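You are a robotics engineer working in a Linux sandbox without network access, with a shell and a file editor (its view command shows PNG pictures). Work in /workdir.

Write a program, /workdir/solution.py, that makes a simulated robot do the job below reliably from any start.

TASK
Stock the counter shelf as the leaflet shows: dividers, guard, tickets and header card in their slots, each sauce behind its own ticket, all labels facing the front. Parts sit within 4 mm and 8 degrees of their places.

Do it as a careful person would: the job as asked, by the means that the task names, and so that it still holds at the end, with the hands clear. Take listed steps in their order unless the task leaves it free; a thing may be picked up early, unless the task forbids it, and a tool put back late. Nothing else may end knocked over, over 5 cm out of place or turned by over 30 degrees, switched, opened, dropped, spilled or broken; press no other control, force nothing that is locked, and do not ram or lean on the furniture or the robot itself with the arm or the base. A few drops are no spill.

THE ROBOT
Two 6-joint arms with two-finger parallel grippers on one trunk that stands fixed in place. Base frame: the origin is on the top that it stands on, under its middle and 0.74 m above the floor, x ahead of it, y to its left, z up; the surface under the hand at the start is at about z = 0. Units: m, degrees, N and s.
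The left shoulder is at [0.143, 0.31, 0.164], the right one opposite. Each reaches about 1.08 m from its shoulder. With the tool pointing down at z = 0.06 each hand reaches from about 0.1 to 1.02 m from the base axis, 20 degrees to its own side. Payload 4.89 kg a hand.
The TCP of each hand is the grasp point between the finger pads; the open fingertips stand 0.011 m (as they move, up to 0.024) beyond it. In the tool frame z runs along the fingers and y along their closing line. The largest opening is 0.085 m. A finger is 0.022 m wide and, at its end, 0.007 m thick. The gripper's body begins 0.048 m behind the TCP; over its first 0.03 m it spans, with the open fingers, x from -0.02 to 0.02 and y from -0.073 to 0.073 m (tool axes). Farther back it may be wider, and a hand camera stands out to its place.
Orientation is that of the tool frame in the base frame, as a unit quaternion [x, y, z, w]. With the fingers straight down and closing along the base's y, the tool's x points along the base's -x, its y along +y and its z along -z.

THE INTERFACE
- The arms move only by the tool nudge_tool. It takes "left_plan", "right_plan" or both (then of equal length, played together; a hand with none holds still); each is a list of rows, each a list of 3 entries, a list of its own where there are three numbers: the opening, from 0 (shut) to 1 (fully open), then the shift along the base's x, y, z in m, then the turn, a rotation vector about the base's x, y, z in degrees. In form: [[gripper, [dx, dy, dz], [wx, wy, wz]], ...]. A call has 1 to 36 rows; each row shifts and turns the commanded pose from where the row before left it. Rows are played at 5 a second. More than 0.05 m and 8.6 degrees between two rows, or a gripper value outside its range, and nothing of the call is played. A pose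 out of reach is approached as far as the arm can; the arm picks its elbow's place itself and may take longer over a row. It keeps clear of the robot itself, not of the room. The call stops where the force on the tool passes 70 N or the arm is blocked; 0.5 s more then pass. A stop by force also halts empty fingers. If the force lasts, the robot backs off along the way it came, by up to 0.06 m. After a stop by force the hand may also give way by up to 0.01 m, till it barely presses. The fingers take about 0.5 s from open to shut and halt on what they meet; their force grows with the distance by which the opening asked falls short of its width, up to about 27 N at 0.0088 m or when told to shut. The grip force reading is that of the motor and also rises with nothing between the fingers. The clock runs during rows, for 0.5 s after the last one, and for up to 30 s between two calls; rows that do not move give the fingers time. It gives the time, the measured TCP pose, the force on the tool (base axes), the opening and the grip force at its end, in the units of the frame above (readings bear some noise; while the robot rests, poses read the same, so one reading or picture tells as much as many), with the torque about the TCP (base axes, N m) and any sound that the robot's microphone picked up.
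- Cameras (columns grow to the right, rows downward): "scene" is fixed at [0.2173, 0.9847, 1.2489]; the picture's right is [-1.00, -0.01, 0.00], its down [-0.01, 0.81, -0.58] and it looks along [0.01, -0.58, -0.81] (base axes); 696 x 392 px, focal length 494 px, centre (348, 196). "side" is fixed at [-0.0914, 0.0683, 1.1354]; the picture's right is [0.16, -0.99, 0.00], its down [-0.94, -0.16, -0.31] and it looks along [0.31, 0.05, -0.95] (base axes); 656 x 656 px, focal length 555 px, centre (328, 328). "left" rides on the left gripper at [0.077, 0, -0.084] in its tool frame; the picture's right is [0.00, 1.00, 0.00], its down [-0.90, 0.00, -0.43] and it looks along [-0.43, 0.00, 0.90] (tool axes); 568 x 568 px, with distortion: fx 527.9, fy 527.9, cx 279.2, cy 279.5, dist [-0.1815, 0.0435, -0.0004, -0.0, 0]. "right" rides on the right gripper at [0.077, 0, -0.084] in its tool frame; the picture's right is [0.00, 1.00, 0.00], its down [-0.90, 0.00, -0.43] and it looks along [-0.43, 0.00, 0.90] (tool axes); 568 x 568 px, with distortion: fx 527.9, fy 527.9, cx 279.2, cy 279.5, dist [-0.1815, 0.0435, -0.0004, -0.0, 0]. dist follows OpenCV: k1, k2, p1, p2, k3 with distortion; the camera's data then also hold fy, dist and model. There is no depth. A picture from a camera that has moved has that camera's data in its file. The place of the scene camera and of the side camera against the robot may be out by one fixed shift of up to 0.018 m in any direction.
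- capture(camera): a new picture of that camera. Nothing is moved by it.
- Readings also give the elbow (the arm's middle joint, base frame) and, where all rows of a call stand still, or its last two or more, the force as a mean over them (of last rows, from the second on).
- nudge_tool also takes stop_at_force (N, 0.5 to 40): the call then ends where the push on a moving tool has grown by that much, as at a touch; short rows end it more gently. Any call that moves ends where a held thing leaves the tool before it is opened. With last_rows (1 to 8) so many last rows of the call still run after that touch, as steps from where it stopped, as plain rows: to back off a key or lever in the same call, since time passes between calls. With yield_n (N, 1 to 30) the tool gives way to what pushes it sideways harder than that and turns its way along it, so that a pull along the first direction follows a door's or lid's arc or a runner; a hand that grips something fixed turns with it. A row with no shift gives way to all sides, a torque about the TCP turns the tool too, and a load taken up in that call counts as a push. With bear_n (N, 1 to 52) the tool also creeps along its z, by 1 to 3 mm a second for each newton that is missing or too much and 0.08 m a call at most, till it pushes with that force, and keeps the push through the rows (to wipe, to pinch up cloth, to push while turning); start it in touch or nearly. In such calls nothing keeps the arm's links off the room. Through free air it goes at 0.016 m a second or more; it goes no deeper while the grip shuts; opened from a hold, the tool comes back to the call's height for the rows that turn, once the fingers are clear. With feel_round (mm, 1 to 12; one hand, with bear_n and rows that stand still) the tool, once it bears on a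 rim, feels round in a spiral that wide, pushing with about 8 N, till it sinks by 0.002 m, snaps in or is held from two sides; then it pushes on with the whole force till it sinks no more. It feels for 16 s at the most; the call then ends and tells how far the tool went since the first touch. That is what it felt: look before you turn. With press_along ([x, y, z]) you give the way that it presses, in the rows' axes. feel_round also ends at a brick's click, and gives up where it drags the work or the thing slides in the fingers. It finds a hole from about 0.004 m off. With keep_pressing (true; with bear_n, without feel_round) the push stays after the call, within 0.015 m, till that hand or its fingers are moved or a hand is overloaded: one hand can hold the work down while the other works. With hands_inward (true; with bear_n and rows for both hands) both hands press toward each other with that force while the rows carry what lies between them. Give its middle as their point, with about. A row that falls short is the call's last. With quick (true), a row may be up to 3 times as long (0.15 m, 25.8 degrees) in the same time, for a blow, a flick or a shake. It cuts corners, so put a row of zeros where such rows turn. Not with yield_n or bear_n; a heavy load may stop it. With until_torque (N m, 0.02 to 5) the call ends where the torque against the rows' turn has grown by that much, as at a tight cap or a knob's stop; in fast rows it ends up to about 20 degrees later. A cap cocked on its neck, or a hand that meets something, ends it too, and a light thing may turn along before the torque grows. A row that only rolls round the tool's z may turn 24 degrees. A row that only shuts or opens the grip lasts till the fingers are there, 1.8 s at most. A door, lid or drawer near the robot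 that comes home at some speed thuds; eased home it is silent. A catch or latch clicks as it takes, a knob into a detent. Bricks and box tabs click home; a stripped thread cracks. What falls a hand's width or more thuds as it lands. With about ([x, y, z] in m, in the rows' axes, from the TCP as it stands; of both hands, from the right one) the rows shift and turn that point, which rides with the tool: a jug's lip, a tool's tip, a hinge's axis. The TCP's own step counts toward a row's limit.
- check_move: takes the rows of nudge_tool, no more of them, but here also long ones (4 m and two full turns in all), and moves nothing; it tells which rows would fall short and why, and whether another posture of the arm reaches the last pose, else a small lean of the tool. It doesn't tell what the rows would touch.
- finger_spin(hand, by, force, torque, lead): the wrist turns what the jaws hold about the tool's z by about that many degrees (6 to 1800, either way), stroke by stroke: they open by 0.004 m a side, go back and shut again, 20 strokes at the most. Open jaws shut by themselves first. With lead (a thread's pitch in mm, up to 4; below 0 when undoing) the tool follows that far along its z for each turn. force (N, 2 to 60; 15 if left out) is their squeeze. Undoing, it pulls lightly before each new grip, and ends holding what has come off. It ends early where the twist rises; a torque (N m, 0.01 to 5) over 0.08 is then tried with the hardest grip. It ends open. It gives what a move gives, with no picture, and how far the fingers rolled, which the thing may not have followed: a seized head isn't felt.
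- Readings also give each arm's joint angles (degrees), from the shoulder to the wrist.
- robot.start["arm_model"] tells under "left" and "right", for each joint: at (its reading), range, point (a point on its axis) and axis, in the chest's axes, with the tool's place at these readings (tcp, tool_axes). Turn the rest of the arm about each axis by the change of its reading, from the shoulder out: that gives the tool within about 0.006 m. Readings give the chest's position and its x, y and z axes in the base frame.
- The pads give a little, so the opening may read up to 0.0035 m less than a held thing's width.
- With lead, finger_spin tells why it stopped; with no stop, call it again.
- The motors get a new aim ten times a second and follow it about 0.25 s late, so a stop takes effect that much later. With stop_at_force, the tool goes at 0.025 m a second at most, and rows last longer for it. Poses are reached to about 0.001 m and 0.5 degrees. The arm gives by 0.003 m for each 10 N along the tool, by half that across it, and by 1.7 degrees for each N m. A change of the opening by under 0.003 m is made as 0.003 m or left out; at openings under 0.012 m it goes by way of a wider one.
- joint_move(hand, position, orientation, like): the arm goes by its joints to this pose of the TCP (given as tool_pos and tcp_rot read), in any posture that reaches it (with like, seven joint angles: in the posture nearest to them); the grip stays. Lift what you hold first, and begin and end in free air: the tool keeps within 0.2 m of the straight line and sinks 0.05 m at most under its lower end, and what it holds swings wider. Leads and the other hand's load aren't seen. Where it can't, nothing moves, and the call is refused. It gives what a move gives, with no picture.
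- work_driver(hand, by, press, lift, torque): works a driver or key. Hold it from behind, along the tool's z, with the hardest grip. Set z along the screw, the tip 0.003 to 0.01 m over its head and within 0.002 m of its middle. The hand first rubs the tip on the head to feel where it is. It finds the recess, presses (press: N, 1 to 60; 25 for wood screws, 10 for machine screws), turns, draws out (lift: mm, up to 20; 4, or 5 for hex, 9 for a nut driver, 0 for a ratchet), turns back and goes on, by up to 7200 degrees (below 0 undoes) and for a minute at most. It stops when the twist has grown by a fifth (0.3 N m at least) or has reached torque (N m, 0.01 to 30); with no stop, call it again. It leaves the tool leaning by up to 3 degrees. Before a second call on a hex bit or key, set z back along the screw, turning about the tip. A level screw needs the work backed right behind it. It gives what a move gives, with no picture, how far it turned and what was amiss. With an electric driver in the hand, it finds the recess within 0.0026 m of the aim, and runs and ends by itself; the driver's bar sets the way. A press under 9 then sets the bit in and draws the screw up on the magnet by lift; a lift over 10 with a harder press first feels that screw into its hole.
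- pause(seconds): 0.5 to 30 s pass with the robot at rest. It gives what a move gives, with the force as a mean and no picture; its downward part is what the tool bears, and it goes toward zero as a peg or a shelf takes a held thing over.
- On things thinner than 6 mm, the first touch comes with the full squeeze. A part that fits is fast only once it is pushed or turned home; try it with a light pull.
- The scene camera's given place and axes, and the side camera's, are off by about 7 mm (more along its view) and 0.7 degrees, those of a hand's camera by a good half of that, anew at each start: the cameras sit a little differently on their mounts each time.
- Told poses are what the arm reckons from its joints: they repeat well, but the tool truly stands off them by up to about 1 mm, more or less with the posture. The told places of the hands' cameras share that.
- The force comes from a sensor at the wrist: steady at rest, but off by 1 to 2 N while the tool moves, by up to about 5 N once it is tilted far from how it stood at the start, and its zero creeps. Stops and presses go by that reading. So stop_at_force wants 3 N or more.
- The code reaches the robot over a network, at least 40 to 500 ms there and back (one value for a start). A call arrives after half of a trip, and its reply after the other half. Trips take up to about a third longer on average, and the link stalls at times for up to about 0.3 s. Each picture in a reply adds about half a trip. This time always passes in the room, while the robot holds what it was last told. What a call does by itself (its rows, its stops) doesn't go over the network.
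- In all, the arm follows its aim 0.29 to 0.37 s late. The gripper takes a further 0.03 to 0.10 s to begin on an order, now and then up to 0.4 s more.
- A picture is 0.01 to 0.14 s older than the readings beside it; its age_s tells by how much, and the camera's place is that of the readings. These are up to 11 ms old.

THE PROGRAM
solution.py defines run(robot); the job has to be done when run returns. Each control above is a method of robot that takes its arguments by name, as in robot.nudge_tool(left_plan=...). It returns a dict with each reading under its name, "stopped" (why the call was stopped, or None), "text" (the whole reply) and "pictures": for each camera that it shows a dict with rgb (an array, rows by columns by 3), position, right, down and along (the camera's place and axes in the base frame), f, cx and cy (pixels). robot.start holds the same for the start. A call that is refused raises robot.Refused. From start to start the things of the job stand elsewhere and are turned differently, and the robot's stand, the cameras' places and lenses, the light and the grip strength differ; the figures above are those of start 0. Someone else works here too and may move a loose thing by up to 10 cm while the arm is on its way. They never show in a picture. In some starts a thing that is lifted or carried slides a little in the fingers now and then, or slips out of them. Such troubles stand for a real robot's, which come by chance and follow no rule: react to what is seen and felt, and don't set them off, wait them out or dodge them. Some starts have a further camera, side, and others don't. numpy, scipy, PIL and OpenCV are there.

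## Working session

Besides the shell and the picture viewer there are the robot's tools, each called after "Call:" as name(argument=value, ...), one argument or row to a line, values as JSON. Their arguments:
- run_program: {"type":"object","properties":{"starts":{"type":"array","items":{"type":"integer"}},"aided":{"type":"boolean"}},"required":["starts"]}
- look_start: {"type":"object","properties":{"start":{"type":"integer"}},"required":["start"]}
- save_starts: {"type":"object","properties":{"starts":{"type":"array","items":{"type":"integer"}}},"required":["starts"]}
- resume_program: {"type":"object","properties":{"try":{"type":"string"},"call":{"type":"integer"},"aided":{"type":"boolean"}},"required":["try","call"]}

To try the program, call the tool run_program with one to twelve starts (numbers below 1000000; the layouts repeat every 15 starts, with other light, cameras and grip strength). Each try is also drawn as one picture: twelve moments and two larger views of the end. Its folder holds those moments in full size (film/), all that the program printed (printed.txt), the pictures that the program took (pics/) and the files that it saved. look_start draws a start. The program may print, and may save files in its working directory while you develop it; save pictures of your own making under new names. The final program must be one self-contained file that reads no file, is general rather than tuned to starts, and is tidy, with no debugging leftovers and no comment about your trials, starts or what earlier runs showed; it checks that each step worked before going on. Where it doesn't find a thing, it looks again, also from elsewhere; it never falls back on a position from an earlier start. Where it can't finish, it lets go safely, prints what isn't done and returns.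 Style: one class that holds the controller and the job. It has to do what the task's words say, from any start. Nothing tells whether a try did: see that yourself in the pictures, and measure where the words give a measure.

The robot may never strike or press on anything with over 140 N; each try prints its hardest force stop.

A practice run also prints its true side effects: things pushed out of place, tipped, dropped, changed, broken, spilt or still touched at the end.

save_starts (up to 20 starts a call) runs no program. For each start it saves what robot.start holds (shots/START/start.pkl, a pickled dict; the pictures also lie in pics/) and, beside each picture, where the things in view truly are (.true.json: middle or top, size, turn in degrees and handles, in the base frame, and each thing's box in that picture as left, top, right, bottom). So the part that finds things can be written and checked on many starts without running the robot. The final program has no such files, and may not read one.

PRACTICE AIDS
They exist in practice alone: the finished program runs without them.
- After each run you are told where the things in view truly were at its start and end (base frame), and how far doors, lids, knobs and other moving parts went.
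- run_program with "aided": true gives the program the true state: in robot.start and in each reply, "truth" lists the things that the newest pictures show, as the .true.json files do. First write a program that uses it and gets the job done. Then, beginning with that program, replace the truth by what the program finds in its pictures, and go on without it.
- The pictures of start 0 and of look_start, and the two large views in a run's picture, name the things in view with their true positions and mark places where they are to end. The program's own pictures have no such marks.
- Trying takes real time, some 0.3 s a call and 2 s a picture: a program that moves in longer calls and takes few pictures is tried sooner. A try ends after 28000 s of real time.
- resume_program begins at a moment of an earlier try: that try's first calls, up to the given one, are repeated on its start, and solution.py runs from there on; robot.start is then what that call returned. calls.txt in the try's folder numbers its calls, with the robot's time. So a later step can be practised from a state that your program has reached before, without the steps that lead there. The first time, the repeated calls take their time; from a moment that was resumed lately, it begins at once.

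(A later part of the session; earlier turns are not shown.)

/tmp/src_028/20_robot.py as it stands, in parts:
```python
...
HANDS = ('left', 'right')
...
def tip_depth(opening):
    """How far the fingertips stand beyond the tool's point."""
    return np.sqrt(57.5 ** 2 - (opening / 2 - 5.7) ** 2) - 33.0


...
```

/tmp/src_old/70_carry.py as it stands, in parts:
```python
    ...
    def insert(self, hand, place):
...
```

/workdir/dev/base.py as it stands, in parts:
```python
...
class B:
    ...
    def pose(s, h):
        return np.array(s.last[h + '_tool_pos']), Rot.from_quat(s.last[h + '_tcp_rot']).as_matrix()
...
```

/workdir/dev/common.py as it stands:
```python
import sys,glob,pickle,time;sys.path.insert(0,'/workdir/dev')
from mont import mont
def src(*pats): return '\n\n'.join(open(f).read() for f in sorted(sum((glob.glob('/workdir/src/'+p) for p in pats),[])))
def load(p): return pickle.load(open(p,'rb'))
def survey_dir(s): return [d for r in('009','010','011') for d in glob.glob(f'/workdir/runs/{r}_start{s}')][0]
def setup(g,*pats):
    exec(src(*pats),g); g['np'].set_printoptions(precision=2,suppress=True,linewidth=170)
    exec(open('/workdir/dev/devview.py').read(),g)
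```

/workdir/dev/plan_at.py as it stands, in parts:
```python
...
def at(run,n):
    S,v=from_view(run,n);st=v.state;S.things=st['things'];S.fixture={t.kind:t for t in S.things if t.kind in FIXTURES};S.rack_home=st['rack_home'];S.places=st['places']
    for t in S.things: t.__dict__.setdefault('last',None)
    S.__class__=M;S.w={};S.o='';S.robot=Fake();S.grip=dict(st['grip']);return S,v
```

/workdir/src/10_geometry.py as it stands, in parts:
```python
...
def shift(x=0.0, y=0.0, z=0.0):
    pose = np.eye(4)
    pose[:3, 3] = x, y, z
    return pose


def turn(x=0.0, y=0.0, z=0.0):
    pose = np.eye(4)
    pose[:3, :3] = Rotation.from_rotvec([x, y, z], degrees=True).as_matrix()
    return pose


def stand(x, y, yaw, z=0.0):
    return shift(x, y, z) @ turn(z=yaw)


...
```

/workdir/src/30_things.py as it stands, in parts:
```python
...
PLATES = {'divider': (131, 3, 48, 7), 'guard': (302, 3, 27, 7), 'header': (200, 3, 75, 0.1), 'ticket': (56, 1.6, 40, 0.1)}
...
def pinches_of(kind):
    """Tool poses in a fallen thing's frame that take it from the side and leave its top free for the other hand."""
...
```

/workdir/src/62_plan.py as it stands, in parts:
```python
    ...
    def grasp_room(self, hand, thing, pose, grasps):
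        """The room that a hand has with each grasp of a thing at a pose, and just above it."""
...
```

```bash
cd /workdir; sed -n '730,746p;815,842p;920,935p' runs/039_start5/log.txt | cut -c1-260 | sed 's/ T \[[^]]*\]//' | tr -s ' '
```

```text
< find_astray oyster ticket = True [ 248.1 -351.9 9.4 -66.7] vs true [ 0.6 0.8 -0.4] yaw 0.3 tilt 90/92.1 oyster sauce price ticket
 play r n23 t1184 [ -99. -290. 687.8] err [-0.1 0.9 1.2] [-0.41 0.05 -0.51] F [0.3 0.4 0.1] op 85.1/0 
> deliver oyster ticket right (array([ -0., -22., 13., -69., -69., -69.]), array([560. , 143.5, 175.1, 180. ])) tilt 0 at [-0. 0. 52.] t 1184.3 call 474
> hand_over oyster ticket right (array([ -0., -22., 13., -69., -69., -69.]), array([560. , 143.5, 175.1, 180. ])) tilt 0 at [-0. 0. 52.] t 1184.3 call 474
 play l n1 t1187 [-99. 290. 687.8] err [-0.2 -0.1 -0.3] [ 0.16 -0.01 0.02] F [ 0. -0.2 0. ] op 64.0/0 
 play l n53 t1200 [ 262.4 -346.5 95.1] err [ 0.1 0.1 -0.9] [0.13 0.09 0.21] F [-0.2 0.1 -0.2] op 64.0/0 
pic 81 left t 1199.8 call 479
< refit [v81] oyster ticket = 0.97 [ 246.6 -353.2 9.2 -66.6] vs true [-0.9 -0.4 -0.2] yaw 0.4 tilt 90/91.2 oyster sauce price ticket
< refit [v81] oyster ticket = 0.98 [ 246.6 -353.2 9.2 -66.6] vs true [-0.9 -0.4 -0.2] yaw 0.4 tilt 90/91.2 oyster sauce price ticket
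< measure [v81] oyster ticket = 0.98 [ 246.6 -353.2 9.2 -66.6] vs true [-0.9 -0.4 -0.2] yaw 0.4 tilt 90/91.2 oyster sauce price ticket
 play l n5 t1202 [ 260.1 -348.2 71.2] err [-0.1 0.3 -0.1] [-0.22 0.16 0.26] F [0.2 0. 0.3] op 64.0/0 {'stop_at_force': 8} 
 play l n9 t1206 [ 259.1 -348.2 31.2] err [-0.2 0.2 -0.1] [-0.22 0.16 0.26] F [0.2 0. 0. ] op 64.0/0 {'stop_at_force': 6} 
 play l n13 t1208 [ 258.9 -348.2 22.2] err [-0.2 0.1 4.1] [-0.31 0.02 0.15] F [0.1 0. 0.5] op 64.0/0 {'stop_at_force': 3} stopped in row 11 (left hand): touch 
 play l n1 t1210 [ 258.7 -348.1 27.5] err [ 0.2 -0. -0.2] [0. 0. 0.] F [ 0.1 -0.2 0. ] op 64.4/0 
 play l n1 t1212 [ 258.7 -348.1 27.5] err [-0. 0.1 1.6] [ 0.61 -0.11 -0.01] F [-0.3 -0.2 4.4] op 53.1/1 
!! hand_over the fingers miss the oyster ticket
!! deliver the fingers miss the oyster ticket
< refit [v86,v87,v88,v89] oyster ticket = 0.96 [ 283. -332.8 9. 112.3] vs true [0.5 0.5 0.2] yaw 179.3 tilt 90/89.3 oyster sauce price ticket
< orient = [1.00,[ 246.1 -348.2 9.5 -66.8]] 
< refit [v86,v87,v88,v89] oyster ticket = 0.96 [ 283. -332.8 8.8 -67.8] vs true [0.5 0.5 0.2] yaw -0.8 tilt 90/88.9 oyster sauce price ticket
< refit [v86,v87,v88,v89] oyster ticket = 0.96 [ 246.1 -348.2 9.5 -66.8] vs true [0.5 0.5 0.2] yaw 0.2 tilt 90/91.1 oyster sauce price ticket
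< refit [v86,v87,v88,v89] oyster ticket = 0.96 [ 246.1 -348.2 9.5 113.2] vs true [0.5 0.5 0.2] yaw -179.8 tilt 90/91.1 oyster sauce price ticket
< refit [v86,v87,v88,v89] oyster ticket = 0.96 [ 283. -332.8 8.8 112.2] vs true [0.5 0.5 0.2] yaw 179.2 tilt 90/88.9 oyster sauce price ticket
< orient = [1.00,[ 246.1 -348.2 9.5 -66.8]] 
< find_astray oyster ticket = True [ 246.1 -348.2 9.4 -66.7] vs true [0.5 0.5 0.3] yaw 0.3 tilt 90/90.4 oyster sauce price ticket
 play r n24 t1329 [ -99. -290. 687.8] err [ 0.2 -0.2 -1. ] [-0.22 -0.26 0.39] F [0.4 0.4 0.3] op 85.1/0 
> deliver oyster ticket right (array([ -0., -22., 13., -69., 69., 69.]), array([560. , 143.5, 175.1, 180. ])) tilt 0 at [-0. 0. 52.] t 1328.9 call 520
> hand_over oyster ticket right (array([ -0., -22., 13., -69., 69., 69.]), array([560. , 143.5, 175.1, 180. ])) tilt 0 at [-0. 0. 52.] t 1328.9 call 520
 play l n1 t1331 [-99. 290. 687.8] err [-0.1 -0.2 0.8] [ 0.16 -0.01 -0.39] F [0. 0.2 0.3] op 64.0/0 
 play l n52 t1344 [ 258.7 -343.6 95.5] err [-0.2 0.2 0.6] [-0.1 0.09 -0.31] F [ 0.1 -0.1 0.4] op 64.0/0 
pic 90 left t 1343.9 call 525
< refit [v90] oyster ticket = 0.86 [ 245.3 -349.3 9.2 -66.5] vs true [-0.3 -0.4 0.1] yaw 0.5 tilt 90/90.3 oyster sauce price ticket
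< refit [v90] oyster ticket = 0.84 [ 245.3 -349.3 9.2 -66.5] vs true [-0.3 -0.4 0.1] yaw 0.5 tilt 90/90.3 oyster sauce price ticket
< measure [v90] oyster ticket = 0.84 [ 245.3 -349.3 9.2 -66.5] vs true [-0.3 -0.4 0.1] yaw 0.5 tilt 90/90.3 oyster sauce price ticket
 play l n5 t1346 [ 257.8 -344.5 71.3] err [-0.1 0.1 0.3] [-0.1 0.13 -0.53] F [-0.1 -0.3 0.2] op 64.0/0 {'stop_at_force': 8} 
 play l n8 t1349 [ 257.4 -344.3 31.3] err [ 0.3 -0.1 0.5] [-0.1 0.13 -0.53] F [-0.1 -0.8 0.2] op 64.0/0 {'stop_at_force': 6} 
 play l n13 t1352 [ 257.4 -344.3 22.3] err [ 0.3 -0.2 3.9] [-0.1 0.13 -0.53] F [0.1 0.1 0.8] op 64.0/0 {'stop_at_force': 3} stopped in row 12 (left hand): touch 
 play l n1 t1354 [ 257.7 -344.5 27.4] err [-0.1 0. 0.1] [0. 0. 0.] F [ 0. -0.1 0.2] op 64.0/0 
 play l n1 t1356 [ 257.7 -344.5 27.4] err [-0.1 -0.4 0.9] [-0.4 -0.31 0.47] F [-0.1 0.3 2.7] op 55.1/16 
 play l n4 t1359 [ 257.7 -344.5 47.4] err [-0.2 0. -0.3] [-0.31 -0.18 0.47] F [ 0.2 -0.5 -0.5] op 55.1/16 {'stop_at_force': 15} 
> put_back left t 1358.6 call 531
 play l n17 t1362 [ 225.2 -344.9 68. ] err [-0.5 0.2 97.7] [-0.06 0.06 0.03] F [-0.1 -0.2 0.2] op 53.1/0 stopped in row 13 (left hand): the held thing left the tool 
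!! put_back the oyster ticket has slipped out of the fingers
!! hand_over the oyster ticket has slipped out of the fingers
!! deliver the oyster ticket has slipped out of the fingers
 play r n25 t1469 [ -99. -290. 687.8] err [ 0.3 0.4 -1.4] [-0.15 -0.18 -0.02] F [0.6 0.2 0.2] op 85.1/0 
> deliver oyster ticket right (array([ 0., 22., 13., 69., 69., -69.]), array([560. , -6.5, 175.1, 0. ])) tilt 0 at [-0. 0. 52.] t 1469.2 call 565
> hand_over oyster ticket right (array([ 0., 22., 13., 69., 69., -69.]), array([560. , -6.5, 175.1, 0. ])) tilt 0 at [-0. 0. 52.] t 1469.2 call 565
 play l n1 t1471 [-99. 290. 687.8] err [-0.3 0. -0.1] [-0.18 -0.15 0.02] F [ 0.2 0. -0.1] op 64.0/0 
 play l n40 t1482 [ 129.1 -260. 87.8] err [0.2 0.1 0.2] [ 0.2 -0.06 -0.06] F [ 0.2 -0.2 0. ] op 64.0/0 
pic 99 left t 1481.8 call 570
< refit [v99] oyster ticket = 0.92 [ 124.8 -250. 0.8 21. ] vs true [-1.3 -0.8 -0.2] yaw -179.0 tilt 90/89.8 oyster sauce price ticket
< refit [v99] oyster ticket = 0.92 [ 124.8 -250. 0.8 21. ] vs true [-1.3 -0.8 -0.2] yaw -179.0 tilt 90/89.8 oyster sauce price ticket
< measure [v99] oyster ticket = 0.92 [ 124.8 -250. 0.8 21. ] vs true [-1.3 -0.8 -0.2] yaw -179.0 tilt 90/89.8 oyster sauce price ticket
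 play l n5 t1484 [ 128.6 -262.2 63. ] err [ 0.8 -0.4 -0.3] [-0.23 -0.02 0.02] F [-0.1 -0.4 0.4] op 64.0/0 {'stop_at_force': 8} 
 play l n9 t1487 [ 129.1 -262.2 23. ] err [1.1 0.1 0.2] [-0.23 -0.02 0.02] F [-0.1 -0.1 0. ] op 64.0/0 {'stop_at_force': 6} 
 play l n13 t1490 [ 129.2 -262.2 14. ] err [0.8 0.5 4.5] [-0.23 -0.02 0.02] F [0.1 0. 0.8] op 64.0/0 {'stop_at_force': 3} stopped in row 11 (left hand): touch 
 play l n1 t1492 [ 130. -261.7 19.7] err [-0.5 -0.9 -0.5] [ 0.03 -0.16 0. ] F [0. 0. 0.] op 64.0/0 
 play l n1 t1494 [ 130. -261.7 19.7] err [-0.4 -1. 1.8] [-0.19 0.13 -0. ] F [-0.3 -0.5 4.3] op 53.5/1 
!! hand_over the fingers miss the oyster ticket
!! deliver the fingers miss the oyster ticket
```

```bash
cd /workdir; sed -n '920,935p;1088,1104p;1180,1196p;1270,1286p' runs/039_start8/log.txt | cut -c1-260 | sed 's/ T \[[^]]*\]//' | tr -s ' '
```

```text
> hand_over sesame ticket right (array([ 0., 22., 13., 69., -69., 69.]), array([560. , -6.5, 175.1, 0. ])) tilt 0 at [-0. 0. 52.] t 1524.3 call 549
 play l n1 t1527 [-99. 290. 687.8] err [ 0.1 0. -0.3] [-0.09 -0.07 0.18] F [-1.1 0.6 -0.4] op 64.5/0 
 play l n49 t1540 [ 287.4 -378.6 95.6] err [ 0. 0.2 -0.2] [-0.06 -0.08 0.14] F [-0.6 0.7 0.6] op 64.5/0 
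pic 102 left t 1539.5 call 554
< refit [v102] sesame ticket = 0.59 [ 301.7 -377.9 9.6 -93.5] vs true [-0.3 1.3 0.6] yaw 0.5 tilt 90/89.9 sesame paste price ticket
< refit [v102] sesame ticket = 0.58 [ 301.7 -377.9 9.6 -93.5] vs true [-0.3 1.3 0.6] yaw 0.5 tilt 90/89.9 sesame paste price ticket
< refit [v102] sesame ticket = 0.79 [ 303. -377.9 7.1 -93.4] vs true [ 1.1 1.2 -0.2] yaw 0.6 tilt 90/85.3 sesame paste price ticket
< refit [v102] sesame ticket = 0.78 [ 303. -377.9 7.1 -93.4] vs true [ 1.1 1.2 -0.2] yaw 0.6 tilt 90/85.3 sesame paste price ticket
< measure [v102] sesame ticket = 0.73 [ 303. -377.9 7.1 -93.4] vs true [ 1.1 1.2 -0.2] yaw 0.6 tilt 90/85.3 sesame paste price ticket
 play l n6 t1543 [ 295.2 -377.6 70.2] err [-0.2 -0.1 0.8] [-0.13 -0.27 -0.19] F [-0.8 0.6 0.2] op 64.5/0 {'stop_at_force': 8} 
 play l n8 t1546 [ 291.9 -377.3 30.3] err [ 0.1 -0.2 0.4] [-0.13 -0.27 -0.19] F [-0.6 0.5 0.3] op 64.5/0 {'stop_at_force': 6} 
 play l n13 t1548 [ 291.2 -377.3 21.4] err [-0.1 0.3 5. ] [-0.13 -0.27 -0.19] F [-0.3 0. 0.6] op 64.5/0 {'stop_at_force': 3} stopped in row 9 (left hand): touch 
 play l n1 t1550 [ 291.2 -377. 27.6] err [-0.1 -0.1 -0.2] [0. 0. 0.] F [ 0. 0.2 -0.1] op 64.5/0 
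 play l n1 t1552 [ 291.2 -377. 27.6] err [ 0.1 -0.3 2.2] [-0.11 -0.11 0.12] F [-1.1 1.1 4.1] op 53.6/0 
!! hand_over the fingers miss the sesame ticket
!! deliver the fingers miss the sesame ticket
< check_place oyster ticket = True done True [ 0.7 0.1 0.8 -0.4 -0. 0. ] vs true [-1.4 -0.7 0.6] yaw -1.1 tilt 0/0.4 oyster sauce price ticket
 play r n54 t1852 [ -99. -290. 687.8] err [-0.3 0.3 -0.1] [ 0.19 -0.31 0.39] F [ 0.1 -0.4 -0.8] op 84.9/0 
> deliver sesame ticket right (array([ 0., 22., 13., 69., 69., -69.]), array([560. , -6.5, 175.1, 0. ])) tilt 0 at [-0. 0. 52.] t 1851.7 call 660
> hand_over sesame ticket right (array([ 0., 22., 13., 69., 69., -69.]), array([560. , -6.5, 175.1, 0. ])) tilt 0 at [-0. 0. 52.] t 1851.7 call 660
 play l n1 t1854 [-99. 290. 687.8] err [-0. 1. -0.6] [-0.09 -0.07 -0.23] F [-1.1 1.1 0. ] op 63.9/0 
 play l n58 t1869 [ 287.4 -378. 95.8] err [ 0.2 0.9 -0.7] [ 0.23 0.06 -0.02] F [-0.5 1.5 0.9] op 63.9/0 
pic 120 left t 1868.7 call 665
< refit [v120] sesame ticket = 0.78 [ 302.5 -381.7 9.5 -93. ] vs true [0.5 1.3 0.6] yaw 0.0 tilt 90/89.9 sesame paste price ticket
< refit [v120] sesame ticket = 0.78 [ 302.5 -381.7 9.5 -93. ] vs true [0.5 1.3 0.6] yaw 0.0 tilt 90/89.9 sesame paste price ticket
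< measure [v120] sesame ticket = 0.78 [ 302.5 -381.7 9.5 -93. ] vs true [0.5 1.3 0.6] yaw 0.0 tilt 90/89.9 sesame paste price ticket
 play l n5 t1872 [ 289.5 -381.1 71.7] err [-0.8 0.8 -0.6] [ 0.33 -0.06 -0.35] F [-0.7 1. 0.2] op 63.9/0 {'stop_at_force': 8} 
 play l n8 t1874 [ 289.5 -381.1 31.7] err [-0.7 0.7 -0.2] [ 0.33 -0.06 -0.35] F [-0.7 0.9 0.6] op 63.9/0 {'stop_at_force': 6} 
 play l n13 t1878 [ 289.5 -381. 22.7] err [-0.7 0.5 3.1] [ 0.21 -0.05 -0.35] F [-0.6 1.6 1.3] op 63.9/0 {'stop_at_force': 3} stopped in row 12 (left hand): touch 
 play l n1 t1879 [ 288.8 -380.5 27. ] err [ 0.1 0. -0.3] [0. 0. 0.] F [-0.5 1.6 0.1] op 63.9/0 
 play l n1 t1881 [ 288.8 -380.5 27. ] err [ 0.1 -0.7 2.4] [-0.11 0. 0. ] F [-0.4 0.9 5.9] op 53.3/0 
!! hand_over the fingers miss the sesame ticket
!! deliver the fingers miss the sesame ticket
> deliver sesame ticket right (array([ 0., 22., 20., 69., -69., 69.]), array([560. , -1.6, 170.2, 0. ])) tilt 0 at [-0. 0. 52.] t 1999.9 call 703
> hand_over sesame ticket right (array([ 0., 22., 20., 69., -69., 69.]), array([560. , -1.6, 170.2, 0. ])) tilt 0 at [-0. 0. 52.] t 1999.9 call 703
 play l n1 t2002 [-99. 290. 687.8] err [ 0.4 0.2 -0.1] [-0.28 -0.38 0.18] F [-1. 0.4 0.2] op 63.9/0 
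 play l n49 t2015 [ 281.2 -380.5 96.1] err [0.2 0.2 0.5] [ 0.45 -0.18 0.3 ] F [-0.3 1. 0.3] op 63.9/0 
pic 129 left t 2014.8 call 708
< refit [v129] sesame ticket = 0.56 [ 302.3 -380. 9.7 -92.9] vs true [0.3 0.9 0.8] yaw 0.1 tilt 90/89.7 sesame paste price ticket
< refit [v129] sesame ticket = 0.56 [ 302.3 -380. 9.7 -92.9] vs true [0.3 0.9 0.8] yaw 0.1 tilt 90/89.7 sesame paste price ticket
< refit [v129] sesame ticket = 0.57 [ 302.4 -380. 9.6 -92.9] vs true [0.4 0.9 0.7] yaw 0.1 tilt 90/89.6 sesame paste price ticket
< refit [v129] sesame ticket = 0.59 [ 302.4 -380. 9.6 -92.9] vs true [0.4 0.9 0.7] yaw 0.1 tilt 90/89.6 sesame paste price ticket
< measure [v129] sesame ticket = 0.56 [ 302.3 -380. 9.7 -92.9] vs true [0.3 0.9 0.8] yaw 0.1 tilt 90/89.7 sesame paste price ticket
 play l n5 t2018 [ 282.6 -379.2 72. ] err [0.3 0.5 0.4] [ 0.48 -0.18 0.05] F [-0.1 1.2 0.6] op 63.9/0 {'stop_at_force': 8} 
 play l n8 t2021 [ 282.5 -379.1 32. ] err [0.3 0.1 0. ] [ 0.48 -0.29 0.05] F [-0.5 1.4 0.1] op 63.9/0 {'stop_at_force': 6} 
 play l n13 t2024 [ 282.4 -379.1 23. ] err [ 0.3 -0.1 3. ] [ 0.37 -0.29 -0.07] F [-0.3 1.3 1.2] op 63.9/0 {'stop_at_force': 3} stopped in row 13 (left hand): touch 
 play l n1 t2026 [ 282.7 -379.2 27.2] err [ 0.2 0.1 -0.4] [ 0.11 -0. 0. ] F [-0.7 1. 0.5] op 63.9/0 
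 play l n1 t2032 [ 282.7 -379.2 27.2] err [ 0.3 -0.2 2.1] [-0.45 0.35 0.57] F [-0.7 1.1 3.5] op 53.3/1 
!! hand_over the fingers miss the sesame ticket
!! deliver the fingers miss the sesame ticket
< find_astray sesame ticket = True [ 301.1 -380.1 9.5 -92.8] vs true [-0.9 -0.2 0.5] yaw 0.2 tilt 90/89.8 sesame paste price ticket
 play r n24 t2150 [ -99. -290. 687.8] err [-0.3 0.7 0.3] [ 0.06 -0.65 -0.1 ] F [ 0.4 -0.2 -0.9] op 84.9/0 
> deliver sesame ticket right (array([ 0., 22., 20., 69., 69., -69.]), array([560. , -1.6, 170.2, 0. ])) tilt 0 at [-0. 0. 52.] t 2149.6 call 746
> hand_over sesame ticket right (array([ 0., 22., 20., 69., 69., -69.]), array([560. , -1.6, 170.2, 0. ])) tilt 0 at [-0. 0. 52.] t 2149.6 call 746
 play l n1 t2152 [-99. 290. 687.8] err [0.3 1. 0.5] [0.09 0.07 0.51] F [-0.2 1.1 0.6] op 63.9/0 
 play l n58 t2166 [ 281.3 -379.2 95.7] err [ 0.3 0.6 -0. ] [ 0.36 -0.05 0.19] F [-0.1 1.6 0.8] op 63.9/0 
pic 138 left t 2166.4 call 751
< refit [v138] sesame ticket = 0.80 [ 302.5 -378.6 9.5 -92.7] vs true [0.6 1.3 0.5] yaw 0.3 tilt 90/90.0 sesame paste price ticket
< refit [v138] sesame ticket = 0.79 [ 302.5 -378.6 9.5 -92.7] vs true [0.6 1.3 0.5] yaw 0.3 tilt 90/90.0 sesame paste price ticket
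< measure [v138] sesame ticket = 0.79 [ 302.5 -378.6 9.5 -92.7] vs true [0.6 1.3 0.5] yaw 0.3 tilt 90/90.0 sesame paste price ticket
 play l n5 t2169 [ 282.6 -377.7 71.7] err [0.4 0.7 0.5] [0.31 0.06 0.05] F [-0.1 1.5 0.8] op 63.9/0 {'stop_at_force': 8} 
 play l n8 t2172 [ 282.6 -377.7 31.7] err [0.2 0.3 0.5] [0.31 0.06 0.05] F [-0.2 1.2 0.9] op 63.9/0 {'stop_at_force': 6} 
 play l n13 t2176 [ 282.6 -377.7 22.7] err [0.5 0.6 3. ] [0.08 0.07 0.05] F [-0.1 1.8 1. ] op 63.9/0 {'stop_at_force': 3} stopped in row 13 (left hand): touch 
 play l n1 t2177 [ 283.1 -377.1 26.9] err [ 0.1 0.2 -0.2] [0. 0. 0.] F [-0.1 1.3 0. ] op 63.9/0 
 play l n1 t2184 [ 283.1 -377.1 26.9] err [-0.1 -0.5 2.4] [-0.12 -0.11 0.57] F [-0.1 1.1 4.5] op 53.3/0 
!! hand_over the fingers miss the sesame ticket
!! deliver the fingers miss the sesame ticket
```

```bash
cd /workdir; cat dev/plan_at.py; cat dev/show.py; grep -n -E '^pic|find_astray|!!|DROP|^> (deliver|recover|review)' runs/039_start1/log.txt | sed -n '/DROP peanut/,$p' | cut -c1-220 | tail -30
```

```text
# load the state of a view into a mock Stocker
import sys;sys.path.insert(0,'/workdir/dev')
from offline import *
src_=open('/workdir/dev/mock.py').read();exec(src_[src_.index('class Fake'):src_.index('for n in map')].replace('def picture','def measure(s,*a): return 1\n    def picture'))
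def at(run,n):
    S,v=from_view(run,n);st=v.state;S.things=st['things'];S.fixture={t.kind:t for t in S.things if t.kind in FIXTURES};S.rack_home=st['rack_home'];S.places=st['places']
    for t in S.things: t.__dict__.setdefault('last',None)
    S.__class__=M;S.w={};S.o='';S.robot=Fake();S.grip=dict(st['grip']);return S,v
# show.py run cols width [-r] n n n   (-r: raw)
import sys;sys.path.insert(0,'/workdir/dev')
from common import *
setup(globals(),'[0-4]*.py')
a=sys.argv[1:];raw='-r' in a;a=[x for x in a if x!='-r'];V=[view_at(a[0],n) for n in a[3:]]
mont([overlay(v,[] if raw else v.things,max(1,int(a[2])/568),not raw) for v in V],'/tmp/m.png',int(a[1]),int(a[2]),a[3:])
2316:DROP peanut [('hot pot dip price ticket', [0.201, -0.286, 0.009], -71.0, 90), ('oyster sauce price ticket', [0.204, -0.273, 0.01], -73.0, 90), ('small peanut butter jar', [0.387, 0.323, 0.03], -117.0, 90)] [ 331.3  
2317:!! deliver made-up drop of peanut
2318:> recover peanut t 3480.7 call 1191
2322:> review_tray t 3491.1 call 1194
2326:pic 242 left t 3500.5 call 1198
2329:pic 243 left t 3506.1 call 1201
2332:pic 244 left t 3512.7 call 1204
2335:pic 245 left t 3518.4 call 1207
2344:pic 246 left t 3534.3 call 1211
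2347:pic 247 left t 3540.9 call 1214
2350:pic 248 left t 3547.1 call 1217
2353:pic 249 left t 3551.6 call 1220
2366:pic 250 left t 3577.9 call 1227
2370:pic 251 left t 3582.3 call 1230
2374:pic 252 left t 3587.8 call 1233
```

```bash
cd /workdir; grep -n -E 'find_astray|!!|DROP|^> (deliver|recover|slide)' runs/039_start6/log.txt | cut -c1-220 | head -70; cat runs/039_start6/printed.txt
```

```text
142:> deliver divider right  tilt 0 at [-0.  0. 46.] t 197.4 call 87
159:DROP divider [('shelf divider', [0.338, -0.393, 0.017], 4.0, 72)] [ 334.  -370.3   50.9    4.7]
160:!! deliver made-up drop of divider
161:> recover divider t 237.9 call 102
219:> find_astray divider t 289.8 call 119
252:< find_astray divider = True [ 334.5 -370.9   10.1    4.3] vs true [-1.7 -0.7  0.4] yaw 0.3 tilt 72/72.4
254:> deliver divider left  tilt 0 at [-0.  0. 46.] t 356.9 call 134
294:> deliver divider left  tilt 0 at [-0.  0. 46.] t 430.7 call 163
334:> deliver header right  tilt 0 at [-0.  0. 59.] t 511.6 call 194
378:> slide_rack [divider] t 603.0 call 227
379:!! slide_rack no hand gets at the divider
380:> recover divider t 603.0 call 227
435:> find_astray divider t 652.9 call 243
468:< find_astray divider = True [ 334.  -371.3    9.4    4. ] vs true [-2.3 -0.3  0.2] yaw -0.0 tilt 74/73.6
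469:> slide_rack [divider] t 683.0 call 255
470:!! slide_rack no hand gets at the divider
471:> recover divider t 683.0 call 255
525:> find_astray divider t 758.7 call 270
558:< find_astray divider = True [ 334.1 -371.5    9.5    4.1] vs true [-2.2 -0.6 -0.1] yaw 0.1 tilt 74/74.6
559:> slide_rack [divider] t 788.0 call 282
560:!! slide_rack no hand gets at the divider
561:> recover divider t 788.0 call 282
615:> find_astray divider t 863.8 call 297
648:< find_astray divider = True [ 334.1 -371.4    9.6    4.1] vs true [-2.2 -0.5  0. ] yaw 0.1 tilt 74/74.4
649:> slide_rack [divider] t 893.7 call 309
650:!! slide_rack no hand gets at the divider
651:> recover divider t 893.7 call 309
705:> find_astray divider t 969.7 call 324
740:< find_astray divider = True [ 333.9 -371.3    9.3    4.2] vs true [-2.3 -0.1  0.4] yaw 0.2 tilt 74/72.9
741:> slide_rack [divider] t 1003.7 call 338
742:!! slide_rack no hand gets at the divider
743:> recover divider t 1003.7 call 338
797:> find_astray divider t 1079.5 call 353
830:< find_astray divider = True [ 334.  -371.4   10.1    4.1] vs true [-2.3 -0.4  0.4] yaw 0.1 tilt 74/74.7
831:> slide_rack [divider] t 1109.7 call 365
832:!! slide_rack no hand gets at the divider
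833:> recover divider t 1109.7 call 365
887:> find_astray divider t 1192.8 call 382
920:< find_astray divider = True [ 334.1 -371.3    9.     4.2] vs true [-2.2 -0.   0.4] yaw 0.2 tilt 74/72.1
923:> deliver guard right  tilt 0 at [20.  0. 38.] t 1262.1 call 397
969:> deliver sesame ticket left  tilt 0 at [-0.  0. 52.] t 1378.9 call 434
984:DROP sesame ticket [('shelf divider', [0.338, -0.394, 0.016], 4.0, 74)] [ 225.4 -370.6   49.   -84.3]
985:!! deliver made-up drop of sesame ticket
986:> recover sesame ticket t 1412.0 call 447
1030:> deliver sesame ticket right  tilt 9 at [-4.  0. 54.] t 1470.2 call 468
1078:> deliver hot pot ticket left  tilt 0 at [-0.  0. 52.] t 1576.1 call 503
1093:DROP hot pot ticket [('shelf divider', [0.335, -0.395, 0.016], 4.0, 74), ('hot pot dip price ticket', [0.174, -0.293, 0.009], -88.0, 90)] [ 142.4 -296.6   44.9  -85.5]
1094:!! deliver made-up drop of hot pot ticket
1095:> recover hot pot ticket t 1608.1 call 516
1138:> find_astray hot pot ticket t 1665.8 call 534
1171:< find_astray hot pot ticket = True [ 151.3 -294.4    9.   -87.3] vs true [-2.8 -0.6  0.1] yaw 0.7 tilt 90/89.6 hot pot dip price ticket
1173:> deliver oyster ticket left  tilt 0 at [-0.  0. 52.] t 1729.9 call 549
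1219:> deliver hot pot ticket right (array([ -0., -22.,  13., -69., -69., -69.]), array([560. ,  -6.5, 175.1, 180. ])) tilt 0 at [ 0. -0. 52.] t 1826.0 call 586
1375:> deliver oyster left  tilt 0 at [  0.   0. 107.] t 2114.6 call 687
1390:DROP oyster [('shelf divider', [0.336, -0.394, 0.016], 4.0, 74), ('small oyster sauce bottle', [0.611, 0.625, 0.027], -122.0, 90)] [ 380.7  353.3   69.6 -129.8]
1391:!! deliver made-up drop of oyster
1392:> recover oyster t 2143.8 call 699
1455:> find_astray oyster t 2227.8 call 729
1523:< find_astray oyster = False [382.7 353.9   4.1 112.2] vs true [-228.1 -270.8   36.1] yaw -125.8 tilt 90/0.4
Trouble: made-up drop of divider.
Trouble: no hand gets at the divider.
Trouble: no hand gets at the divider.
Trouble: no hand gets at the divider.
Trouble: no hand gets at the divider.
Trouble: no hand gets at the divider.
Trouble: no hand gets at the divider.
Trouble: cannot get the divider into its place.
Trouble: made-up drop of sesame ticket.
Trouble: made-up drop of hot pot ticket.
Trouble: cannot get the peanut ticket into its place.
Trouble: made-up drop of oyster.
Trouble: cannot find the oyster.
['divider', 'peanut ticket', 'peanut', 'sesame', 'hot pot', 'oyster']
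```

```bash
cd /workdir; grep -n -E '^pic' runs/039_start1/log.txt | tail -2; grep -n -E '^pic' runs/039_start6/log.txt | awk -F: '$1>830 && $1<925' | tail -3;  tail -50 runs/039_start1/log.txt | grep -v refit | grep -v ' play' | cut -c1-200 | tail; python3 dev/show.py 039_start1 2 500 -r 242 244 >/dev/null; cp /tmp/m.png /tmp/m1.png
```

```text
2370:pic 251 left t 3582.3 call 1230
2374:pic 252 left t 3587.8 call 1233
893:pic 92 right t 1209.7 call 388
896:pic 93 right t 1217.3 call 391
899:pic 94 right t 1223.3 call 394
< check_place sesame = True done True [-0.3  1.1 -0.  -0.  -0.  -0.5] vs true [ 1.9 -0.9 -0.3] yaw 0.3 tilt 0/0.0
< read_label hot pot [v250,v251,v252] = 3.76 [369.  -19.4  49.7 -91.1] vs true [ 2.  -1.4 -0.3] yaw -1.1 tilt 0/0.0
< check_place hot pot = True done True [ 0.   0.5 -0.  -0.  -0.  -0.9] vs true [ 2.  -1.4 -0.3] yaw -1.1 tilt 0/0.0
< read_label hot pot [v250,v251,v252] = 28.14 [310.9 -19.5  49.7 -91.3] vs true [ 1.9 -1.5 -0.3] yaw -1.3 tilt 0/0.0
< check_place hot pot = True done True [ 0.3  0.3 -0.  -0.  -0.  -1.1] vs true [ 1.9 -1.5 -0.3] yaw -1.3 tilt 0/0.0
< read_label oyster [v250,v251,v252] = 3.55 [368.2 -96.1  49.7 -88. ] vs true [ 1.2 -2.1 -0.3] yaw 2.0 tilt 0/0.0
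< check_place oyster = True done True [ 0.7 -0.1  0.  -0.  -0.   2.1] vs true [ 1.2 -2.1 -0.3] yaw 2.0 tilt 0/0.0
< read_label oyster [v250,v251,v252] = 34.58 [311.1 -94.6  49.7 -90.6] vs true [-55.9  -0.6  -0.3] yaw -0.6 tilt 0/0.0
< check_place oyster = True done True [-0.6  0.8 -0.  -0.  -0.  -0.4] vs true [-55.9  -0.6  -0.3] yaw -0.6 tilt 0/0.0
> withdraw t 3587.8 call 1233
```

View /tmp/m1.png

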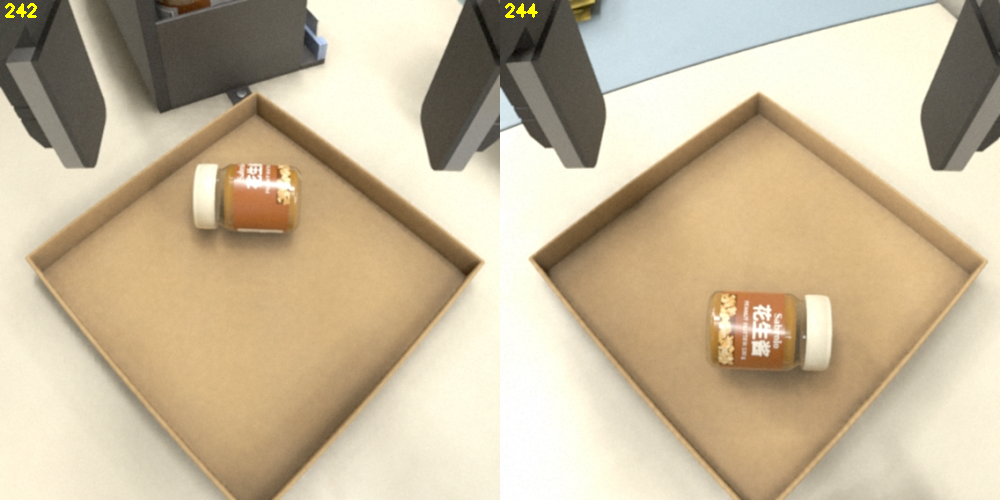

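```bash
cd /workdir; sed -n '2316,2372p' runs/039_start1/log.txt | grep -v ' play' | cut -c1-220 | tr -s ' '; cat runs/039_start1/printed.txt | tail -5
```

```text
DROP peanut [('hot pot dip price ticket', [0.201, -0.286, 0.009], -71.0, 90), ('oyster sauce price ticket', [0.204, -0.273, 0.01], -73.0, 90), ('small peanut butter jar', [0.387, 0.323, 0.03], -117.0, 90)] [ 331.3 348. 
!! deliver made-up drop of peanut
> recover peanut t 3480.7 call 1191
> withdraw t 3480.7 call 1191
> review_tray t 3491.1 call 1194
< face left [404.21 375.18 40. ] 330 [-114.94] = True 
pic 242 left t 3500.5 call 1198
< face left [404.21 375.18 40. ] 330 [-24.94] = True 
pic 243 left t 3506.1 call 1201
< face left [404.21 375.18 40. ] 330 [65.06] = True 
pic 244 left t 3512.7 call 1204
< face left [404.21 375.18 40. ] 330 [155.06] = True 
pic 245 left t 3518.4 call 1207
< refit [v242,v243,v244,v245] peanut = 0.10 [354.6 514.5 -0. 0. ] vs true [-32.4 191.5 10. ] yaw 117.0 tilt 90/0.0
< refit [v242,v243,v244,v245] peanut = 0.10 [256. 351.6 0. 0. ] vs true [-131. 28.6 10. ] yaw 117.0 tilt 90/0.0
< refit [v242,v243,v244,v245] peanut = 0.11 [281.6 287.5 -0. 0. ] vs true [-105.4 -35.5 10. ] yaw 117.0 tilt 90/0.0
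< refit [v242,v243,v244,v245] peanut = 0.11 [515.1 500.2 -0. 0. ] vs true [128.1 177.2 10. ] yaw 117.0 tilt 90/0.0
< refit [v242,v243,v244,v245] peanut = 0.10 [293.1 491.8 0. -0. ] vs true [-93.9 168.8 10. ] yaw 117.0 tilt 90/0.0
< refit [v242,v243,v244,v245] peanut = 0.09 [248.7 377.4 0. 0. ] vs true [-138.3 54.4 10. ] yaw 117.0 tilt 90/0.0
< face left [404.55 375.41 40. ] 480 [-69.95] = True 
pic 246 left t 3534.3 call 1211
< face left [404.55 375.41 40. ] 480 [20.05] = True 
pic 247 left t 3540.9 call 1214
< face left [404.55 375.41 40. ] 480 [110.05] = True 
pic 248 left t 3547.1 call 1217
< face left [404.55 375.41 40. ] 480 [200.05] = True 
pic 249 left t 3551.6 call 1220
< refit [v242,v243,v244,v245,v246,v247,v248,v249] peanut = 0.09 [514.6 598.7 -0. -0. ] vs true [127.6 275.7 10. ] yaw 117.0 tilt 90/0.0
< refit [v242,v243,v244,v245,v246,v247,v248,v249] peanut = 0.07 [465.8 600.1 0. -0. ] vs true [ 78.8 277.1 10. ] yaw 117.0 tilt 90/0.0
< refit [v242,v243,v244,v245,v246,v247,v248,v249] peanut = 0.47 [407.8 151.8 0. 0. ] vs true [ 39.8 17.8 -50. ] yaw 89.0 tilt 0/0.0
< review_tray = None 
 tray [404.5 375.4 -0. 20.1] 
 peanut [407.8 151.8 0. 0. ] vs true [ 39.8 17.8 -50. ] yaw 89.0 tilt 0/0.0
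> withdraw t 3551.6 call 1220
> inspect [divider,divider,divider,guard,header,peanut ticket,sesame ticket,peanut,sesame,sesame,hot pot,hot pot,oyster,oyster] t 3565.6 call 1223
> withdraw t 3565.6 call 1223
< face left [319.68 18.8 69.72] 330 [49.81] = True 
pic 250 left t 3577.9 call 1227
< refit [v250] shelf = 0.78 [338.5 20.9 -0.2 -0. ] 
< face left [319.68 18.8 69.72] 330 [-0.19] = True 
pic 251 left t 3582.3 call 1230
< refit [v251] shelf = 0.78 [338.9 20.7 -0.4 -0.1] 
Trouble: the fingers miss the oyster ticket.
Trouble: cannot get the hot pot ticket into its place.
Trouble: made-up drop of peanut.
Trouble: cannot get the peanut into its place.
['peanut', 'hot pot ticket', 'oyster ticket']
```

```bash
cd /workdir; cat > /tmp/a.py <<'E'
import sys;sys.path.insert(0,'/workdir/dev')
from plan_at import *
S,v=at('039_start6',94)
for t in S.things:
    if t.kind in PLATES or t.kind=='rack': print(t.name,t.pose[:3,3].round(),round(t.pose[2,2],2),t.done)
d=[t for t in S.things if t.kind=='divider' and not t.done][0]
print(d.pose.round(2))
E
python3 /tmp/a.py; python3 dev/show.py 039_start6 2 500 -r 93 94 >/dev/null
```

```text
rack [ 297. -466.    0.] 1.0 False
divider [ 333. -363.    8.] 1.0 False
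divider [337.  46.  51.] 1.0 True
divider [337. -31.  50.] 1.0 True
guard [ 296. -466.    8.] 1.0 False
header [409. -30. 151.] 1.0 True
peanut ticket [ 153. -371.    9.] 1.0 False
sesame ticket [ 215. -366.    9.] 1.0 False
hot pot ticket [ 147. -293.    9.] 1.0 False
oyster ticket [ 209. -289.    9.] 1.0 False
[[   1.     -0.09    0.    333.05]
 [   0.09    1.     -0.01 -363.09]
 [   0.      0.01    1.      8.12]
 [   0.      0.      0.      1.  ]]
```

View /tmp/m.png

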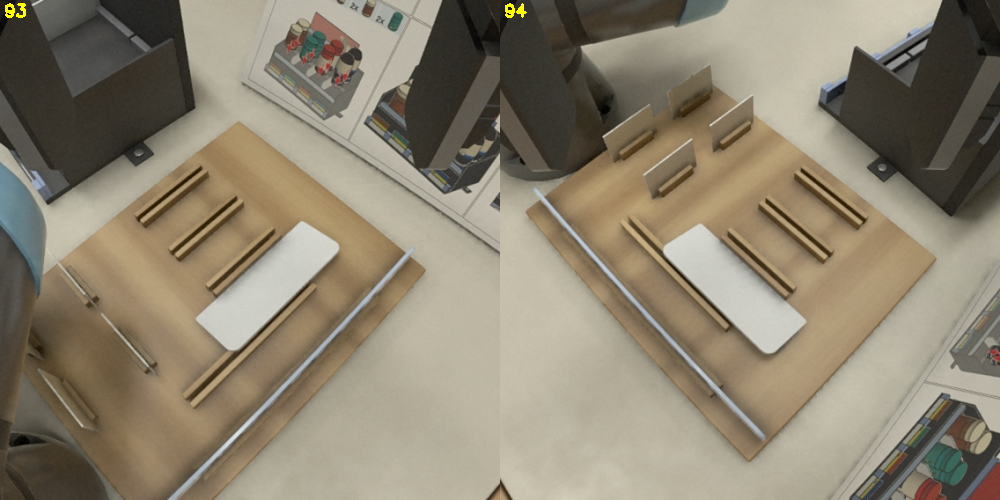

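```bash
cd /workdir; cat > /tmp/a.py <<'E'
import sys;sys.path.insert(0,'/workdir/dev')
from plan_at import *
S,v=at('039_start6',94)
d=[t for t in S.things if t.kind=='divider' and not t.done][0]
d.pose=stand(334.1,-371.3,4.2,9.0)@turn(x=72.5)
P=pinches_of('divider')
for h in HANDS:
    print(h,S.grasp_room(h,d,d.pose,P).reshape(-1,4).round(1).T)
P=np.array([stand(x,0,0,24)@turn(x=90)@turn(z=f)@turn(x=t)@shift(z=1.5-3)@shift(z=-tip_depth(48)) for x in (-57,-54,51,54,57) for f in (0,180) for t in(0,)]+[stand(x,0,180,24)@turn(x=90)@turn(z=f)@shift(z=1.5-3)@shift(z=-tip_depth(48)) for x in (-57,-54,51,54,57) for f in (0,180)])
for h in HANDS: print(h,S.grasp_room(h,d,d.pose,P).round(1))
E
python3 /tmp/a.py
```

```text
left [[  -1.8   -9.1  -16.   -22.3  -27.8  -32.1  -34.9  -36.1  -35.4  -32.8  -29.1]
 [  -1.8   -9.1  -16.   -22.3  -27.8  -32.1  -34.9  -36.1  -35.4  -32.8  -29.1]
 [-100.  -100.  -100.  -100.  -100.  -100.  -100.  -100.  -100.  -100.  -100. ]
 [-100.  -100.  -100.  -100.  -100.  -100.  -100.  -100.  -100.  -100.  -100. ]]
right [[  -9.3   -4.1   -4.1   -4.2   -4.2   -4.2   -4.2   -4.3   -4.3   -4.3   -0.3]
 [  -9.3   -4.1   -4.1   -4.2   -4.2   -4.2   -4.2   -4.3   -4.3   -4.3   -0.3]
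 [-288.5 -288.5 -288.5 -288.5 -288.5 -288.5 -288.5 -288.5 -288.5 -288.7 -289.2]
 [-288.5 -288.5 -288.5 -288.5 -288.5 -288.5 -288.5 -288.5 -288.5 -288.7 -289.2]]
left [   1.5    1.5    0.     0.   -29.1  -29.1  -29.1  -29.1  -28.9  -28.9 -100.  -100.  -100.  -100.  -100.  -100.  -100.  -100.  -100.  -100. ]
right [ -18.3  -18.3  -13.4  -13.4   -0.8   -0.8    0.     1.5   -0.     1.5 -288.5 -288.5 -288.5 -288.5 -289.2 -289.2 -289.4 -289.4 -289.5 -289.5]
```

```bash
cd /workdir; cat dev/state.py; cat dev/hooks_test.py; grep -n -E '^pic (9[89]|10[012]) ' runs/039_start8/log.txt; sed -n '930,933p;1100,1102p' runs/039_start8/log.txt | cut -c1-200; sed -n '836,838p' runs/039_start5/log.txt | cut -c1-200
```

```text
# state.py RUN N -> dev/hooks_state.py with restore(S); prints the call to resume at
import sys,pickle,base64,glob
d=pickle.load(open(f'/workdir/runs/{sys.argv[1]}/v{sys.argv[2]}.pkl','rb'));s=d['state']
def plain(t): return {k:(v.tolist() if hasattr(v,'tolist') else v) for k,v in vars(t).items()}
st=dict(things=[plain(t) for t in s['things']],mount={h:m.tolist() for h,m in s['mount'].items()},aim={h:m.tolist() for h,m in s['aim'].items()},grip={h:float(g) for h,g in s['grip'].items()},rack_home=s['rack_home'].tolist(),places={k:[p.tolist() for p in v] for k,v in s['places'].items()})
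open('/workdir/dev/hooks_state.py','w').write(f'''STATE={st!r}
def restore(S):
    A=lambda v: np.array(v) if isinstance(v,list) else v
    S.things=[SimpleNamespace(**{{'last':None,**{{k:A(v) for k,v in t.items()}}}}) for t in STATE['things']];S.fixture={{t.kind:t for t in S.things if t.kind in FIXTURES}}
    S.mount={{h:A(m) for h,m in STATE['mount'].items()}};S.aim={{h:A(m) for h,m in STATE['aim'].items()}};S.grip=dict(STATE['grip']);S.rack_home=A(STATE['rack_home']);S.places={{k:[A(p) for p in v] for k,v in STATE['places'].items()}}
''')
print('call',s['call'],'hand',d['hand'])
def work(self):
    restore(self)
    t=[t for t in self.things if t.name=='hot pot ticket'][0]
    t.pose=stand(196.2,-135.2,-90.5,9.4)@turn(x=-90)@shift(z=-20)
    p=self.next_plan([t]);self.attempt(self.deliver,p)
    self.withdraw()
Stocker.work=work
885:pic 98 right t 1458.3 call 533
888:pic 99 right t 1472.1 call 537
893:pic 100 right t 1480.8 call 542
896:pic 101 right t 1487.5 call 545
923:pic 102 left t 1539.5 call 554
 play l n8 t1546 [ 291.9 -377.3   30.3] err [ 0.1 -0.2  0.4] [-0.13 -0.27 -0.19] F [-0.6  0.5  0.3] T [-0.08, -0.07, 0.04] op 64.5/0 {'stop_at_force': 6}  
 play l n13 t1548 [ 291.2 -377.3   21.4] err [-0.1  0.3  5. ] [-0.13 -0.27 -0.19] F [-0.3  0.   0.6] T [-0.01, -0.04, 0.02] op 64.5/0 {'stop_at_force': 3} stopped in row 9 (left hand): touch 
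 play l n1 t1550 [ 291.2 -377.    27.6] err [-0.1 -0.1 -0.2] [0. 0. 0.] F [ 0.   0.2 -0.1] T [-0.04, 0.01, 0.01] op 64.5/0   
 play l n1 t1552 [ 291.2 -377.    27.6] err [ 0.1 -0.3  2.2] [-0.11 -0.11  0.12] F [-1.1  1.1  4.1] T [-0.1, -0.13, 0.02] op 53.6/0   
 play l n13 t1878 [ 289.5 -381.    22.7] err [-0.7  0.5  3.1] [ 0.21 -0.05 -0.35] F [-0.6  1.6  1.3] T [-0.18, -0.09, 0.01] op 63.9/0 {'stop_at_force': 3} stopped in row 12 (left hand): touch 
 play l n1 t1879 [ 288.8 -380.5   27. ] err [ 0.1  0.  -0.3] [0. 0. 0.] F [-0.5  1.6  0.1] T [-0.22, -0.08, 0.01] op 63.9/0   
 play l n1 t1881 [ 288.8 -380.5   27. ] err [ 0.1 -0.7  2.4] [-0.11  0.    0.  ] F [-0.4  0.9  5.9] T [-0.19, 0.0, 0.0] op 53.3/0   
 play l n1 t1356 [ 257.7 -344.5   27.4] err [-0.1 -0.4  0.9] [-0.4  -0.31  0.47] F [-0.1  0.3  2.7] T [-0.06, -0.07, -0.01] op 55.1/16   
 play l n4 t1359 [ 257.7 -344.5   47.4] err [-0.2  0.  -0.3] [-0.31 -0.18  0.47] F [ 0.2 -0.5 -0.5] T [0.04, 0.0, -0.02] op 55.1/16 {'stop_at_force': 15}  
> put_back left t 1358.6 call 531
```

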